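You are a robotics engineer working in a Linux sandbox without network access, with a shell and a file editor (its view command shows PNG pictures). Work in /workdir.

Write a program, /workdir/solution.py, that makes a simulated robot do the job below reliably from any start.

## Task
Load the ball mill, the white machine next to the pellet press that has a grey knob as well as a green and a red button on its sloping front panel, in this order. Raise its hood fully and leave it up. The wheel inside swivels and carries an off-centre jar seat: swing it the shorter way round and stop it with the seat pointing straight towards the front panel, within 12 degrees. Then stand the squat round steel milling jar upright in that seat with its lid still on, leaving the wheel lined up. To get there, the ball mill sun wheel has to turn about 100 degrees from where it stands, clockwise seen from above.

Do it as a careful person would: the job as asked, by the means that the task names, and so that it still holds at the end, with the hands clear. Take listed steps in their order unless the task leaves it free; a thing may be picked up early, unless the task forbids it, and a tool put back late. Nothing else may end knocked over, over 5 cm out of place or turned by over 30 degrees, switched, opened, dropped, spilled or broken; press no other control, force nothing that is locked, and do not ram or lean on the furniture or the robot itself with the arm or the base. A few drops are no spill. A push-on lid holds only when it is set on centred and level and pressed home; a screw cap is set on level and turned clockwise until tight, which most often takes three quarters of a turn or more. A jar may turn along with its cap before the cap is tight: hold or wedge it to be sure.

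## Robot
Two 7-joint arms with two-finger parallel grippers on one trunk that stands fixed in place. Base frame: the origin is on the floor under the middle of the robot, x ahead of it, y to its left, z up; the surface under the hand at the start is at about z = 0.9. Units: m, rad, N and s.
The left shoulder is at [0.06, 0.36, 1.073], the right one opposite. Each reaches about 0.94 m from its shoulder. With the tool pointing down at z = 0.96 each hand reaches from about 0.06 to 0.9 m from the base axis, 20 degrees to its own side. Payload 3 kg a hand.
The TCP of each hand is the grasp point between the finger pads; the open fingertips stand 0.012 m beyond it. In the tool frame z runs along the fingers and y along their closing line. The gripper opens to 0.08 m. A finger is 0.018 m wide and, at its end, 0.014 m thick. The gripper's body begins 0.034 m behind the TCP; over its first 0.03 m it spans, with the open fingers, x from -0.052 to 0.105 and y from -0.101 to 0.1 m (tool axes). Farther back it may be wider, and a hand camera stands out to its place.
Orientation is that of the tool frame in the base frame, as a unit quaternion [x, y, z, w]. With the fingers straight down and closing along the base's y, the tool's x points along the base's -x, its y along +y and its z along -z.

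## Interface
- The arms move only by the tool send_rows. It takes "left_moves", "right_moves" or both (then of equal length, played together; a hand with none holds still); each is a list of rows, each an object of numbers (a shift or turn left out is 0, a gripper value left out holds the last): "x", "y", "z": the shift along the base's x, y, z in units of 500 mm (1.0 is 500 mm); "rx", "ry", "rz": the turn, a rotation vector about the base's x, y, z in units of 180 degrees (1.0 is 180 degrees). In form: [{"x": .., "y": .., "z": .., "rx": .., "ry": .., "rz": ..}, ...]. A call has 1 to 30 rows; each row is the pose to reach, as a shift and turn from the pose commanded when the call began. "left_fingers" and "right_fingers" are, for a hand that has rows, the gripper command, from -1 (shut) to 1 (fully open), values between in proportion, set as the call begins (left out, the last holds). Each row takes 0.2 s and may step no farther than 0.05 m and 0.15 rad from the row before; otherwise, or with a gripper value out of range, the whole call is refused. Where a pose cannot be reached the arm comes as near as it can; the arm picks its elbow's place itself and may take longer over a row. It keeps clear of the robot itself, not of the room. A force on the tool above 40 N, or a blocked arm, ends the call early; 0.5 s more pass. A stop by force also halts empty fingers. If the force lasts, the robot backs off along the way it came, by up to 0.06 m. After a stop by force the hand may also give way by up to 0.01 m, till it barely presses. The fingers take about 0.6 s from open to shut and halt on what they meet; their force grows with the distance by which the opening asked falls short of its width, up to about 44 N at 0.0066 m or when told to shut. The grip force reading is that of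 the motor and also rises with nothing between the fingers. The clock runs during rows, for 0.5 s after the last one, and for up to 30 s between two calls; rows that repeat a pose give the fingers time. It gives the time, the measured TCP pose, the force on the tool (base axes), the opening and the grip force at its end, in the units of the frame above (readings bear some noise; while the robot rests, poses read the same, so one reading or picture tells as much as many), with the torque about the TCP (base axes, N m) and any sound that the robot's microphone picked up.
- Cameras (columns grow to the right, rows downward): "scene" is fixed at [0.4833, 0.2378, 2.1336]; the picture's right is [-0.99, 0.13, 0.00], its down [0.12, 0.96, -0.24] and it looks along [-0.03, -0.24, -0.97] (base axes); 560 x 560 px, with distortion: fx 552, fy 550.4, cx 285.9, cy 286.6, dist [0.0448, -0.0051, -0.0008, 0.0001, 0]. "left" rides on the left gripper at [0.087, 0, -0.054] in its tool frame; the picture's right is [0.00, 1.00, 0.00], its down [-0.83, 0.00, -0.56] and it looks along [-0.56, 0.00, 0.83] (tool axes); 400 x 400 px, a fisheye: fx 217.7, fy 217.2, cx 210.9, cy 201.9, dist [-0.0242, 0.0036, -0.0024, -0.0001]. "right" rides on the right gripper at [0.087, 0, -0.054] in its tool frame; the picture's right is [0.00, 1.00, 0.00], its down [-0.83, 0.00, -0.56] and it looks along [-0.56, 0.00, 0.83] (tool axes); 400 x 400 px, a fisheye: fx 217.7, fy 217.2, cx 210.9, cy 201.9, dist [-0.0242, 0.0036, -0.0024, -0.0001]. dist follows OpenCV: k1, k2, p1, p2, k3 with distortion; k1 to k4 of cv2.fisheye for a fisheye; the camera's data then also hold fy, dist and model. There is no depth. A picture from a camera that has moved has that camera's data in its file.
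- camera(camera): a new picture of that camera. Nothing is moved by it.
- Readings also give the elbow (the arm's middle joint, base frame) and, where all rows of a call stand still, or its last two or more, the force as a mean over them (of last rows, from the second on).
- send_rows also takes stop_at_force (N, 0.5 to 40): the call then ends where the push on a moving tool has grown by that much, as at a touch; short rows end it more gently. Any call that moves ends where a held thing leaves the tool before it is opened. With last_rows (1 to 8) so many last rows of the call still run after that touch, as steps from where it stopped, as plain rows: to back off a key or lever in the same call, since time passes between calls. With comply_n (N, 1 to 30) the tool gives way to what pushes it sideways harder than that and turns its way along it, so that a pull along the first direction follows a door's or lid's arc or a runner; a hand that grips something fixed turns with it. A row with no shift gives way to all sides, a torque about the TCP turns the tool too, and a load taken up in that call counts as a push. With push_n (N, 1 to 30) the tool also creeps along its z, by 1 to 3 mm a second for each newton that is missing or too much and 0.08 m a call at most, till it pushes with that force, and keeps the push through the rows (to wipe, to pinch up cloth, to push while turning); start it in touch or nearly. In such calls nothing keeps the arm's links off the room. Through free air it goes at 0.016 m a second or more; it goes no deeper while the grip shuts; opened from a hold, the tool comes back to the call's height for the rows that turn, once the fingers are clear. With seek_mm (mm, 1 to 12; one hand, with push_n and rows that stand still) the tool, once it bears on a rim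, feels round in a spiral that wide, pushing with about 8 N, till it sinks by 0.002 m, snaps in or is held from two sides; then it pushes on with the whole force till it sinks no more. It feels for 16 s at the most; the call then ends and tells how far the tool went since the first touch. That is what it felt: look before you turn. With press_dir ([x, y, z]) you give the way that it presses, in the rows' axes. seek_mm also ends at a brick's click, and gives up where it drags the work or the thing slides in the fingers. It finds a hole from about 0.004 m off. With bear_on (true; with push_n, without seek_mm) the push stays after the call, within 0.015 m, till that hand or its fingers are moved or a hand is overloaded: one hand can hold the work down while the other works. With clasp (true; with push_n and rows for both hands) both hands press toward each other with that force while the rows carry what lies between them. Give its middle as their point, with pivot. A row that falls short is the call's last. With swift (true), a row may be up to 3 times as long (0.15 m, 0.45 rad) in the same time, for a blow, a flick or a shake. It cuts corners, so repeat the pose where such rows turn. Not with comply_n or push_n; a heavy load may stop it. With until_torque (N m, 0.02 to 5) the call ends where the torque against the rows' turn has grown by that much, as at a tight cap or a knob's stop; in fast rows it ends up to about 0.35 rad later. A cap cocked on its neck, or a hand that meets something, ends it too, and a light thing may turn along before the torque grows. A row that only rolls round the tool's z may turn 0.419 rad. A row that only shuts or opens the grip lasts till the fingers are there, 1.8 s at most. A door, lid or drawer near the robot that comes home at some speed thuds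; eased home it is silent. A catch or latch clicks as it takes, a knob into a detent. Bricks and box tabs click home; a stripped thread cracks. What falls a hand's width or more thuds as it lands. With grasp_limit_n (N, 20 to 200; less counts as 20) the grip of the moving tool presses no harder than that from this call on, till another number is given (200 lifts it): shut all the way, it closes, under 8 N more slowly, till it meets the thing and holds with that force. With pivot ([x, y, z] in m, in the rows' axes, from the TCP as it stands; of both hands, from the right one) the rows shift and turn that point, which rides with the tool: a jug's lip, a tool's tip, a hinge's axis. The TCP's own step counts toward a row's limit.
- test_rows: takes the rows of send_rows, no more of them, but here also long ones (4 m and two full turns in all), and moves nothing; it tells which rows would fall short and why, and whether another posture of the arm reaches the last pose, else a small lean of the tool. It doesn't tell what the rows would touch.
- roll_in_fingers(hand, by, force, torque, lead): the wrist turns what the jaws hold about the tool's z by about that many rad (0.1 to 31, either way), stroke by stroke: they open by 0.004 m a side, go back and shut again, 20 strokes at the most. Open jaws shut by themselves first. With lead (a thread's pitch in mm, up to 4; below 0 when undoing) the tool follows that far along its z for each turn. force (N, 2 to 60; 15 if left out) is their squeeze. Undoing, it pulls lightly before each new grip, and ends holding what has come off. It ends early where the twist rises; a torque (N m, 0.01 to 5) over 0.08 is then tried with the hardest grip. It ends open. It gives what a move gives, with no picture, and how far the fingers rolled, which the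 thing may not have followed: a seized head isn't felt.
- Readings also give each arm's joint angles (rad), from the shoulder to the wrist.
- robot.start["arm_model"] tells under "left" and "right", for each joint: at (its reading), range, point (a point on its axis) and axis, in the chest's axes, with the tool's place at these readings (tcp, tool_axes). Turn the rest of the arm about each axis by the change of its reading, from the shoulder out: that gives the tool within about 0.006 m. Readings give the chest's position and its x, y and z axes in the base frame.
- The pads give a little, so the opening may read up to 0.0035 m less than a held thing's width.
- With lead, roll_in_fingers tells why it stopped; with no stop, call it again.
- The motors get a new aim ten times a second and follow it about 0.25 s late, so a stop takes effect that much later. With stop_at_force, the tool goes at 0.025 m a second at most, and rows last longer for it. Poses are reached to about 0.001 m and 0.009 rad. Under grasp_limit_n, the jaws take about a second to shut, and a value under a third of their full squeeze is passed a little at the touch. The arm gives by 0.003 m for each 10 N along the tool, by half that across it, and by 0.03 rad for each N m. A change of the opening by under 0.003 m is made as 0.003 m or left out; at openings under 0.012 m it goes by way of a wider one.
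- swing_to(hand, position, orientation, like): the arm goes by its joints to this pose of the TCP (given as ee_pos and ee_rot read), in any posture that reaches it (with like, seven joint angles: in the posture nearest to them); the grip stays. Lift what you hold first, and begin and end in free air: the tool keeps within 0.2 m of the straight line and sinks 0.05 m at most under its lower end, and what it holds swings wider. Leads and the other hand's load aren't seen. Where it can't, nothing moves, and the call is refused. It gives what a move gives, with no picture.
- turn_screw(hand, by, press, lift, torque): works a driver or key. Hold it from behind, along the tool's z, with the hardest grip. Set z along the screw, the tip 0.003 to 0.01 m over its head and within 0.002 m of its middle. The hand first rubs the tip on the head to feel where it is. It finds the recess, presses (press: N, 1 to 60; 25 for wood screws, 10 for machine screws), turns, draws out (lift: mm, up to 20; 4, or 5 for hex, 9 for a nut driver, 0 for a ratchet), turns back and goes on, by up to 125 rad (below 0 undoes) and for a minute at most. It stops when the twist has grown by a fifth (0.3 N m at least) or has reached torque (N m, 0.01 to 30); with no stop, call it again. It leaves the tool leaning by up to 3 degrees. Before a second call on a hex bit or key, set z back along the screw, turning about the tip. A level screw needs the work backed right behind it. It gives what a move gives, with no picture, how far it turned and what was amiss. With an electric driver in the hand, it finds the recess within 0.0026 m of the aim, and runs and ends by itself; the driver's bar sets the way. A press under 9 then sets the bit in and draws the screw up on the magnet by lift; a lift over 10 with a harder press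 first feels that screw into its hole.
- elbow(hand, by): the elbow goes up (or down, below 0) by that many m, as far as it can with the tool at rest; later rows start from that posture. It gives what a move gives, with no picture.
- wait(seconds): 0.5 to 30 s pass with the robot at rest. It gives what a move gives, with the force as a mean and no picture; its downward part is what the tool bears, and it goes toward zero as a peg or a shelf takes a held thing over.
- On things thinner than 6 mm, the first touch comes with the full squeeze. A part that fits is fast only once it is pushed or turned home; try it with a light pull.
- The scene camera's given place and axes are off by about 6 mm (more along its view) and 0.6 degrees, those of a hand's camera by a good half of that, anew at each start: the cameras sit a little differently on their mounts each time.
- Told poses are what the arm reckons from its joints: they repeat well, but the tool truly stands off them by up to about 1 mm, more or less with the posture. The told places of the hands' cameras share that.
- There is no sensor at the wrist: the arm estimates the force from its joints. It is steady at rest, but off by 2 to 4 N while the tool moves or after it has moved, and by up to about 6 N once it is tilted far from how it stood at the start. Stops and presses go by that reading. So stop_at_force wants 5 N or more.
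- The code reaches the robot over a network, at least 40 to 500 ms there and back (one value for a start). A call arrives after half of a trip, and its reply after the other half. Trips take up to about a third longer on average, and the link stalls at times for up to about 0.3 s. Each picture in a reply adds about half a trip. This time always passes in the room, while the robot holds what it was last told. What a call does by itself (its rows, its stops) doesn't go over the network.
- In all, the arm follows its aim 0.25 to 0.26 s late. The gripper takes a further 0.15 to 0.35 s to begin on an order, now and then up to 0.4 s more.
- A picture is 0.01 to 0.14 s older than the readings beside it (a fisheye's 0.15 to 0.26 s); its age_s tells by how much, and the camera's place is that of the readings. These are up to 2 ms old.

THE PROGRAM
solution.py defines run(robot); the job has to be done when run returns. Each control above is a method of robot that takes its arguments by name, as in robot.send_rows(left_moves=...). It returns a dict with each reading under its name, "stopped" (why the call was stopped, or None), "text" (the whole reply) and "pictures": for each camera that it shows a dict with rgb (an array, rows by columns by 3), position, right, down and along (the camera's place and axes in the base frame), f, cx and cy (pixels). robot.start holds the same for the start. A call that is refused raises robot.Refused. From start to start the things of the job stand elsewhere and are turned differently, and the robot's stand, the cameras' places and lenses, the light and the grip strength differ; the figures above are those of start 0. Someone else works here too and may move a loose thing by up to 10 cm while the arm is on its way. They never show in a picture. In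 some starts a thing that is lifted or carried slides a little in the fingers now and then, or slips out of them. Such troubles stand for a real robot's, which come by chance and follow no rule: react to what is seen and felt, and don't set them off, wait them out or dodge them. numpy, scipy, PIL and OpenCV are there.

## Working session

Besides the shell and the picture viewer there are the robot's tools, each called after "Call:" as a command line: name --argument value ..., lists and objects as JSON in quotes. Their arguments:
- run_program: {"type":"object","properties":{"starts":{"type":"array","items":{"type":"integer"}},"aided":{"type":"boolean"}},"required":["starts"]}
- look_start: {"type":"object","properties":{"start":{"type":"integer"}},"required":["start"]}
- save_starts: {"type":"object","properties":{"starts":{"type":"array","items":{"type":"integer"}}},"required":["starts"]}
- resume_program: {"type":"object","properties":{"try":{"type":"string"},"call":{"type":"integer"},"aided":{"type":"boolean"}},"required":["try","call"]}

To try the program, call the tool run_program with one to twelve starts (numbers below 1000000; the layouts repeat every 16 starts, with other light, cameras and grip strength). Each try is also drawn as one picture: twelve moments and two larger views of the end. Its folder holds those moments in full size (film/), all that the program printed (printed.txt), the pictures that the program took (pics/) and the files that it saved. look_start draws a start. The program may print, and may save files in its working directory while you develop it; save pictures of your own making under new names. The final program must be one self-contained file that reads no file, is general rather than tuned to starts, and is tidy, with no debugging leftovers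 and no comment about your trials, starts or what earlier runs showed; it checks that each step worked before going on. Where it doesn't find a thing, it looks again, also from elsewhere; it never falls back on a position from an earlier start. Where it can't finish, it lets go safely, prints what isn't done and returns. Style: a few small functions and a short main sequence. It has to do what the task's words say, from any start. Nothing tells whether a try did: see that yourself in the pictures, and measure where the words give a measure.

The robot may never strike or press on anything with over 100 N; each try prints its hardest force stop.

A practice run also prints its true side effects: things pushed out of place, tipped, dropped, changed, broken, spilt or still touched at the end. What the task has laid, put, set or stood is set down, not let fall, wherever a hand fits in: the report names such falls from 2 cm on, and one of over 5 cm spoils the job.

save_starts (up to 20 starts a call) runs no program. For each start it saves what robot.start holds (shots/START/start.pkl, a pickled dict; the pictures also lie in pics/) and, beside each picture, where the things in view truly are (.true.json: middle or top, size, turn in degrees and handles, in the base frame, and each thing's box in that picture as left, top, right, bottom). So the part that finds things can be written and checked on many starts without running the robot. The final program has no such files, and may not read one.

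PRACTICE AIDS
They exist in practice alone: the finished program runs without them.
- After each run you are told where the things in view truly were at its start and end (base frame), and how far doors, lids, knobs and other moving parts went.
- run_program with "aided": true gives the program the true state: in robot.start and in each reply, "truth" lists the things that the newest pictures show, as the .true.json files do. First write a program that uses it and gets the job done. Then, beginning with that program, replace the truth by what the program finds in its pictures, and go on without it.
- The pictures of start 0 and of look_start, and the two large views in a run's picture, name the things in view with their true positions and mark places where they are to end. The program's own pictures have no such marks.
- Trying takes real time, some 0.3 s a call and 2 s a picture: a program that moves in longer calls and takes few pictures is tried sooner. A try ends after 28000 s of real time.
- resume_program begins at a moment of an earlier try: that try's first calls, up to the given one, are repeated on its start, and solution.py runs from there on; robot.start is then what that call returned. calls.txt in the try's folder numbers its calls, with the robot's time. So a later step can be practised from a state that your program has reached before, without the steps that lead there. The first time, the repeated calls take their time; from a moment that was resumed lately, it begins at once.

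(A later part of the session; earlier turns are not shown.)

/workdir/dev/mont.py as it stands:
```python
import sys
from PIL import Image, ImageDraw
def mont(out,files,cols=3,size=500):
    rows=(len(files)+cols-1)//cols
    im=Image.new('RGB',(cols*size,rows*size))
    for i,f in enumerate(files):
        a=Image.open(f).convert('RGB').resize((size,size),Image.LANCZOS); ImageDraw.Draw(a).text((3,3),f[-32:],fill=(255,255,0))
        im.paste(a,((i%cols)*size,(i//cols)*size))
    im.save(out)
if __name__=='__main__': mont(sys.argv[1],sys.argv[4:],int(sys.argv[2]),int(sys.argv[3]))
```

```bash
cd /workdir && cat src/b_act.py
```

```text
# ---------------------------------------------------------------- arms

class Arm:
    """One arm with its gripper and camera."""

    def __init__(self, robot, side):
        self.robot, self.side, self.reply = robot, side, robot.start
        self.outward = 1 if side == 'left' else -1
        self.shoulder = np.add(robot.start['chest position'], robot.start['arm_model'][side]['point'][1])
        self.camera_error = np.zeros(6)
        self.taken_from = None
        self.lid_off = False

    def note(self, reply):
        """Keep the readings; the jar's lid pops as it comes off and snaps as it goes home."""
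        self.reply = reply
        heard = str(reply.get('heard'))
        if 'pop' in heard or 'snap' in heard:
            self.lid_off = heard.rfind('pop') > heard.rfind('snap')

    def read(self, name):
        return np.array(self.reply[f'{self.side}_{name}'])

    @property
    def position(self):
        return self.read('ee_pos')

    @property
    def axes(self):
        return Rotation.from_quat(self.read('ee_rot')).as_matrix()

    def heading(self, position):
        away = position - self.shoulder
        return np.degrees(np.arctan2(away[1], away[0]))

    def reaches(self, position, pitch=90.0):
        wrist = position + tool(self.heading(position), pitch) @ WRIST
        return np.linalg.norm(wrist - self.shoulder) < ARM_LENGTH

    def within_reach(self, position):
        """The position, drawn in towards the shoulder as far as a hand that points down needs."""
        inwards = turn('z', self.heading(position)) @ [-0.005, 0, 0]
        return next(filter(self.reaches, (position + k * inwards for k in range(200))), position)

    def rows(self, poses):
        rows = [np.r_[(position - self.position) / 0.5, Rotation.from_matrix(axes @ self.axes.T).as_rotvec() / np.pi]
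                for position, axes in poses]
        return {f'{self.side}_moves': [dict(zip(('x', 'y', 'z', 'rx', 'ry', 'rz'), row.tolist())) for row in rows]}

    def can_follow(self, poses):
        return 'every row is in reach' in self.robot.test_rows(**self.rows(poses))['text']

    def follow(self, poses, fingers=None, **options):
        """Play one row for each (position, axes); True if nothing stopped the arm."""
        if fingers is not None:
            options[f'{self.side}_fingers'] = 2 * fingers / FULL_OPENING - 1
        self.note(self.robot.send_rows(**self.rows(poses), **options))
        return not self.reply['stopped']

    def try_move(self, position, axes=None, step=0.04, **options):
        """Go straight to a pose; True if the hand got there unhindered."""
        axes = self.axes if axes is None else axes
        for _ in range(6):
            shift, spin = position - self.position, Rotation.from_matrix(axes @ self.axes.T).as_rotvec()
            count = int(max(np.linalg.norm(shift) / step, np.linalg.norm(spin) / 0.12)) + 1
            poses = [(self.position + shift * part, Rotation.from_rotvec(spin * part).as_matrix() @ self.axes)
                     for part in np.arange(1, count + 1)[:25] / count]
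            if not self.follow(poses, **options):
                return False
            if count == len(poses):
                break
        return np.linalg.norm(position - self.position) < 0.005

    def move(self, position, axes=None, **options):
        """Go through free air to a pose, or as near to it as the arm can."""
        self.try_move(position, axes, **options)
        if self.reply['stopped']:
            raise Trouble(f'the {self.side} arm was stopped on its way')

    def rise(self, height, **options):
        self.move(self.within_reach(np.r_[self.position[:2], max(height, self.position[2])]), **options)

    def raise_elbow(self):
        self.note(self.robot.elbow(hand=self.side, by=0.3))

    def grip(self, opening, **options):
        self.follow([(self.position, self.axes)] * 4, fingers=opening, **options)

    def holds(self, width):
        return abs(self.read('gripper_width') + 0.0005 - width) < 0.003

    def holds_lid_alone(self):
        """When the jar slips out from under its lid, the lid stays caught behind the pads."""
        return 0.044 < self.read('gripper_width') < 0.06

    def look(self):
        self.note(self.robot.wait(seconds=0.5))
        return remount(self.robot.camera(camera=self.side)['pictures'][self.side], self.camera_error)

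    def look_down(self, position, turned=0.0):
        position = self.within_reach(position)
        self.move(position, tool(self.heading(position) + turned))
        return self.look()

    def park(self):
        """Lift the hand and draw it back to its own side, out of the scene camera's way."""
        spot = self.shoulder + [0.25, 0.18 * self.outward, 0.35]
        if np.linalg.norm(spot - self.position) > 0.01:
            if self.position[2] < VIEW_HEIGHT:
                self.rise(VIEW_HEIGHT)
            self.rise(spot[2])
            self.move(spot, tool(0))


def pictures_of(robot, arm, spots):
    """The scene camera's picture, then the hand camera's from each spot, for as long as more are wanted."""
    yield robot.camera(camera='scene')['pictures']['scene']
    for spot in spots:
        yield arm.look_down(np.array(spot))


# ---------------------------------------------------------------- finding the mill

def find_mill(robot, arm):
    for picture in pictures_of(robot, arm, [(0.45, 0.2, 1.42), (0.45, 0.0, 1.42), (0.55, 0.1, 1.36)]):
        mill = spot_mill(picture)
        if mill:
            arm.move(mill.place([-0.2, 0, 1.36]), tool(0))
            with suppress(Trouble):
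                return survey(arm, mill, 1.26)
            arm.rise(1.36)
    raise Trouble('the ball mill was not found')


def survey(arm, mill, height=VIEW_HEIGHT):
    """Measure the mill with the hand turned three ways, which also calibrates the hand's camera."""
    arm.grip(FULL_OPENING)
    for turns in ((75, -75, 0), (-50, 50, 15)):
        pictures = [arm.look_down(mill.place([-0.085, 0, height]), turned) for turned in turns]
        found, error, score = measure_mill(pictures, mill)
        if score > 0.5:
            arm.camera_error = arm.camera_error + error
            return found
    raise Trouble('the wheel could not be measured')


# ---------------------------------------------------------------- the hood

def hood_angle(arm, mill):
    """How far the hood is open, seen from in front of the space that it sweeps."""
    arm.move(mill.place([-0.26, 0, 1.36]), tool(mill.yaw, 35), fingers=0)
    box = np.vstack([rectangle(*HOOD_RIM), rectangle(*HOOD_TOP)])
    resting = np.r_[np.arange(-2, 2, 0.5), np.arange(HOOD_STAYS - 10, HOOD_OPEN + 4, 0.5)]  # in between it falls shut
    return best_match(arm.look(), resting, lambda angle: mill.on_hood(box, angle))[0]


def lift_by_handle(arm, mill):
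    """Take the shut hood by its bar and lift it to where it balances, or as near to that as the arm reaches."""
    def pitch(angle):
        return 35 - 20 * angle / HOOD_BALANCED

    def pose(angle, back=0.0):
        axes = tool(mill.yaw, pitch(angle), -90)
        return mill.on_hood(HANDLE, angle) - back * axes[:, 2], axes

    arm.move(*pose(0, 0.07), fingers=0.04)
    if arm.try_move(*pose(0), step=0.01):
        arm.grip(0, grasp_limit_n=20)
    if arm.holds(HANDLE_WIDTH):
        end = max(a for a in range(HOOD_BALANCED + 1) if arm.reaches(pose(a)[0], pitch(a)))
        arm.follow([pose(a) for a in np.linspace(0, end, 31)[1:]])
        reached = min(range(end + 1), key=lambda a: np.linalg.norm(pose(a)[0] - arm.position))
        if reached < HOOD_STAYS:
            arm.follow([pose(a) for a in np.linspace(reached, 0, 31)[1:]])
    arm.grip(0.035)
    arm.move(arm.position - 0.07 * arm.axes[:, 2], step=0.02)


def push_hood(arms, mill, start):
    """The handle goes out of reach, so ease the hood on by the rim of its side; True if its stop was felt.

    The right arm does it where it can reach, since the press's pump lever stands close to the left one's way.
    """
    def rim(arm, angle):
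        return mill.on_hood([0, arm.outward * (HOOD_RIM[2] - 0.004), HOOD_RIM[3]], angle)

    def pose(angle):
        axes = tool(arm.heading(rim(arm, HOOD_OPEN)), 20)
        return rim(arm, angle) - 0.018 * axes[:, 2], axes

    left, right = arms
    arm = right if right.reaches(rim(right, HOOD_OPEN + 2), 20) else left
    start = min(start, HOOD_OPEN - 3)
    arm.move(*pose(start - 12), fingers=0)
    arm.move(*pose(start - 6), step=0.01)
    felt = (arm.follow([pose(a) for a in np.linspace(start - 6, HOOD_OPEN - 3, 26)[1:]])
            and not arm.follow([pose(a) for a in np.linspace(HOOD_OPEN - 3, HOOD_OPEN + 5, 31)[1:]], stop_at_force=10))
    arm.move(*pose(start - 12))
    right.park()
    return felt


def raise_hood(arms, mill):
    at_stop = False
    for _ in range(7):
        angle = hood_angle(arms[0], mill)
        if at_stop and angle > HOOD_OPEN - 3:
            return
        if angle < HOOD_STAYS / 2:
            lift_by_handle(arms[0], mill)
        else:
            at_stop = push_hood(arms, mill, angle)
    raise Trouble('the hood would not go all the way up')


# ---------------------------------------------------------------- the wheel

def swing_wheel(arm, mill):
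    """Put the fingertips into the seat and lead it round to the front by the shorter way."""
    def pose(angle, height=SEAT_TOP - 0.004):
        return mill._replace(wheel=angle).seat(height), tool(mill.yaw - 10, 75)

    start = (mill.wheel + 180) % 360 - 180
    arm.move(*pose(start, VIEW_HEIGHT - 0.01))
    arm.grip(0.028)
    if arm.try_move(*pose(start), step=0.005, stop_at_force=8):
        play = 4 * np.sign(start)
        arm.follow([pose(a) for a in np.linspace(start, -play, 26)[1:]] + [pose(-play)] * 2 + [pose(0)])
    arm.rise(VIEW_HEIGHT, step=0.02)


def line_up_wheel(arm, mill):
    for _ in range(5):
        if abs(mill.wheel) < 5:
            return mill
        swing_wheel(arm, mill)
        mill = survey(arm, mill)
    raise Trouble('the wheel would not line up')


# ---------------------------------------------------------------- reaching the jar

def look_closer(arm, mill, near, lidded=True):
    """The jar's foot, or None, and the clutter round it, as the hand's camera sees them from above `near`."""
    picture = arm.look_down(near * [1, 1, 0] + max(VIEW_HEIGHT + 0.03, near[2] + 0.16) * UP)
    jar = spot_jar(picture, mill, near, 0.14, lidded)
    return jar, spot_clutter(picture, near if jar is None else jar)


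def find_jar(robot, arm, mill, lidded=True):
    """The jar's foot and the clutter round it."""
    arm.park()
    spots = [mill.place([x, y, 1.3]) for x, y in ((-0.25, -0.3), (-0.2, -0.45), (-0.3, -0.1), (-0.1, -0.1))]
    for picture in pictures_of(robot, arm, spots):
        near = spot_jar(picture, mill, mill.place([-0.1, -0.2, BENCH]), 0.4, lidded)
        if near is not None:
            jar, clutter = look_closer(arm, mill, near, lidded)
            if jar is not None:
                return jar, clutter
    raise Trouble('the jar was not found standing upright')


def clearance(arm, foot, yaw, mill, clutter):
    """The least gap round the hand and wrist when they hold a jar at `foot`."""
    grasp = foot + BODY_GRIP * UP
    balls = np.vstack([grasp + HAND_BALLS[:, :3] @ tool(yaw).T,
                       grasp + WRIST_BALLS[:, :3] * [1, arm.outward, 1] @ tool(arm.heading(foot)).T])
    gaps = mill.distance(balls)
    if len(clutter):
        offsets = balls[:, None] - clutter
        offsets[..., 2] = np.maximum(offsets[..., 2] - 0.035, 0)
        gaps = np.minimum(gaps, np.linalg.norm(offsets, axis=2).min(1))
    return (gaps - np.r_[HAND_BALLS[:, 3], WRIST_BALLS[:, 3]]).min()


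def best_grasp(arm, foot, mill, clutter, tested=True):
    """The gap and the hand's axes for the roomiest grasp at `foot`; plenty of room counts as 0.03."""
    yaws = arm.heading(foot) + np.array(sorted(range(-100, 101, 5), key=abs))
    gaps = np.array([min(clearance(arm, foot, yaw, mill, clutter), 0.03) for yaw in yaws])
    if arm.reaches(foot + 0.15 * UP):
        for k in np.argsort(-gaps, kind='stable')[:24:3]:
            if not tested or arm.can_follow([(foot + height * UP, tool(yaws[k])) for height in (0.15, BODY_GRIP)]):
                return gaps[k], tool(yaws[k])
    return -1.0, None


def choose_arm(arms, jar, mill, clutter):
    """An arm that can take the jar, if possible one that also reaches the seat."""
    def merit(arm):
        gap, _ = best_grasp(arm, jar, mill, clutter)
        return gap > 0.002, arm.reaches(mill.seat(CARRY_HEIGHT)), min(gap, 0.012)
    return max(arms, key=merit)


def hover(arm, mill, near, lidded=True):
    """Bring the hand over the jar, looking as it goes; the jar's foot (None if not to be had) and the hand's axes."""
    jar, clutter = look_closer(arm, mill, near, lidded)
    gap, axes = (-1.0, None) if jar is None else best_grasp(arm, jar, mill, clutter)
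    if gap < 0:
        return None, None
    arm.move(arm.within_reach(np.r_[jar[:2], max(jar[2] + 0.15, VIEW_HEIGHT - 0.03)]), axes)
    arm.raise_elbow()
    arm.move(jar + 0.15 * UP, axes)
    return spot_jar(arm.look(), mill, jar, 0.02, lidded), axes


def close_on(arm, foot, axes, height):
    """Lower the open fingers round the jar and shut them `height` over its foot."""
    arm.move(foot + 0.11 * UP, axes, fingers=FULL_OPENING)
    if arm.try_move(foot + height * UP, axes, step=0.004, stop_at_force=8):
        arm.grip(0, grasp_limit_n=200)


# ---------------------------------------------------------------- moving the jar

def carry(arm, position, axes):
    """Move with the jar; a jolt as it slides stops the arm, which then grips afresh. False once it is lost."""
    for _ in range(3):
        if not arm.holds(2 * JAR_RADIUS):
            return False
        if arm.try_move(position, axes, step=0.02, fingers=0):
            return arm.holds(2 * JAR_RADIUS)
    return False


def pick_jar(arm, mill, near):
    """Take the jar by its body and lift it higher than the mill's rim."""
    jar, axes = hover(arm, mill, near)
    if jar is None:
        return False
    close_on(arm, jar, axes, BODY_GRIP)
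    if not arm.holds(2 * JAR_RADIUS):
        arm.grip(FULL_OPENING)
        return False
    arm.taken_from = jar, axes
    return (carry(arm, np.r_[jar[:2], min(jar[2] + 0.15, CARRY_HEIGHT)], axes)
            and carry(arm, arm.within_reach(np.r_[jar[:2], CARRY_HEIGHT]), axes))


def set_down(arm, foot, axes):
    """Stand the jar at `foot` and open the fingers."""
    path = [np.r_[arm.position[:2], CARRY_HEIGHT], np.r_[foot[:2], CARRY_HEIGHT], foot + (BODY_GRIP + 0.018) * UP]
    if all(carry(arm, arm.within_reach(position), axes) for position in path):
        arm.try_move(foot + (BODY_GRIP - 0.001) * UP, axes, step=0.0015, stop_at_force=14)
        arm.grip(FULL_OPENING)


def hand_over(arm, arms, mill, clutter):
    """Stand the jar on the bench in front of the mill, where the other arm can take it."""
    spots = [mill.place([-0.345, y, BENCH]) for y in np.arange(-0.3, -0.1, 0.02)]
    foot = max(spots, key=lambda spot: min(best_grasp(a, spot, mill, clutter, tested=False)[0] for a in arms))
    gap, axes = best_grasp(arm, foot, mill, clutter)
    if gap > 0:
        set_down(arm, foot, axes)


def seat_jar(arm, mill):
    """Lower the jar into the seat until the fingertips are nearly on its rim, and let go."""
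    axes = tool(arm.heading(mill.seat(0)))
    if not carry(arm, mill.seat(CARRY_HEIGHT), axes):
        return
    foot = spot_held_foot(arm.look(), arm.position, arm.axes)
    for nudge in NUDGES:
        aim = mill.seat(0) + (axes @ (1.5 * nudge) - foot) * [1, 1, 0]
        if not carry(arm, aim + CARRY_HEIGHT * UP, axes):
            return
        arm.try_move(aim + (SEAT_TOP + FINGERTIP + 0.0015) * UP, axes, step=0.002, stop_at_force=10)
        if arm.holds(2 * JAR_RADIUS) and arm.position[2] < SEAT_TOP + BODY_GRIP - 0.02:
            return arm.grip(FULL_OPENING)


def jar_is_seated(arm, mill):
    """Whether the jar is seen in the seat, with its lid, and the seat still at the front."""
    arm.rise(VIEW_HEIGHT + 0.03, step=0.02)
    for turned in (0, 50, -50):
        picture = arm.look_down(mill.seat(VIEW_HEIGHT + 0.03), turned)
        jar = spot_jar(picture, mill, mill.seat(WHEEL_TOP), 0.008)
        if jar is not None:
            return np.linalg.norm(jar - mill._replace(wheel=0).seat(WHEEL_TOP)) < SEAT_OFFSET * np.radians(11)
    return False


# ---------------------------------------------------------------- a lid that comes off as the jar slips

def lay_lid_on(robot, arm, mill):
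    """Find the open jar and let the lid that stayed in the fingers down on it; the jar's foot."""
    jar, axes = hover(arm, mill, mill.ground(arm.position), lidded=False)
    if jar is None:
        jar, axes = hover(arm, mill, find_jar(robot, arm, mill, lidded=False)[0], lidded=False)
    if jar is None:
        raise Trouble('the jar slipped out from under its lid and cannot be reached')
    arm.move(jar + (LID_GRIP + 0.015) * UP, axes)
    arm.try_move(jar + LID_GRIP * UP, axes, step=0.002, stop_at_force=8)
    arm.grip(FULL_OPENING)
    return jar


def press_lid(arm, mill, jar):
    """Take the lid that lies on the jar, centre it and press, feeling round the middle until it snaps home."""
    axes, arm.lid_off = arm.axes, True
    arm.move(jar + 0.15 * UP, axes, step=0.02)
    lid = spot_jar(arm.look(), mill, jar, 0.03)
    if lid is not None:
        close_on(arm, lid, axes, LID_GRIP)
    for nudge in NUDGES:
        if arm.holds(2 * LID_RADIUS) and arm.lid_off:
            arm.move(np.r_[arm.position[:2], jar[2] + LID_GRIP + 0.003], axes)
            arm.move(jar + axes @ nudge + (LID_GRIP + 0.003) * UP, axes)
            arm.try_move(arm.position - 0.02 * UP, axes, step=0.001, stop_at_force=36)
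    arm.move(np.r_[arm.position[:2], jar[2] + LID_GRIP], axes)
    arm.grip(FULL_OPENING)
    if arm.lid_off:
        raise Trouble('the lid came off as the jar slipped and would not go back on')


def restore_lid(robot, arm, mill):
    """Put back a lid that stayed in the fingers, or that sprang loose on the jar which the hand has just put down."""
    below = mill.ground(arm.position)
    if arm.holds_lid_alone():
        press_lid(arm, mill, lay_lid_on(robot, arm, mill))
    elif arm.lid_off and arm.position[2] < below[2] + JAR_HEIGHT:
        press_lid(arm, mill, below)


# ---------------------------------------------------------------- the job

def load_jar(robot, arms, mill):
    """Bring the jar to the seat; after a hand-over, a miss or a slip, check the wheel and look for it afresh."""
    left, right = arms
    for _ in range(7):
        jar, clutter = find_jar(robot, left, mill)
        left.park()
        arm = choose_arm(arms, jar, mill, clutter)
        if arm is right:
            mill = survey(right, mill)
        if pick_jar(arm, mill, jar):
            if arm.reaches(mill.seat(CARRY_HEIGHT)):
                seat_jar(arm, mill)
            else:
                hand_over(arm, arms, mill, clutter)
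        if arm.holds(2 * JAR_RADIUS):
            set_down(arm, *arm.taken_from)
        restore_lid(robot, arm, mill)
        done = mill.over_wheel(arm.position) and jar_is_seated(arm, mill)
        arm.park()
        if done:
            return
        mill = line_up_wheel(left, survey(left, mill))
    raise Trouble('the jar could not be stood in the seat')


def let_go(arm):
    """Put down what the hand still holds, where it was taken from, and withdraw."""
    with suppress(Trouble, arm.robot.Refused):
        if arm.holds(2 * JAR_RADIUS):
            set_down(arm, *arm.taken_from)
        if arm.holds_lid_alone():
            foot, axes = arm.taken_from
            arm.rise(CARRY_HEIGHT)
            arm.move(np.r_[foot[:2], arm.position[2]], axes)
            arm.try_move(foot + FINGERTIP * UP, axes, step=0.004, stop_at_force=8)
        arm.grip(FULL_OPENING)
        arm.park()


def run(robot):
    arms = left, right = Arm(robot, 'left'), Arm(robot, 'right')
    to_do = ['raising the hood', 'lining up the wheel', 'standing the jar in the seat']
    try:
        left.park()
        right.park()
        mill = find_mill(robot, left)
        raise_hood(arms, mill)
        to_do.pop(0)
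        mill = line_up_wheel(left, mill)
        to_do.pop(0)
        load_jar(robot, arms, mill)
        print('Done: the hood is up and the jar stands in the seat at the front.')
    except (Trouble, robot.Refused) as trouble:
        print(f'Not done: {", ".join(to_do)} ({trouble}).')
        for arm in arms:
            let_go(arm)
```

```bash
cd /workdir && P=runs/038_start1005/pics && python3 dev/mont.py /tmp/m1005.png 3 450 $P/099_right.png $P/105_right.png $P/114_right.png $P/121_right.png $P/128_right.png $P/159_left.png $P/185_right.png $P/194_right.png $P/202_right.png && python3 dev/mont.py /tmp/m038.png 4 400 $(for s in 1000 1001 1002 1003 1004 1005 1006 1007; do ls runs/038_start$s/pics/*.png | tail -1; done)
```

```text
(no output)
```

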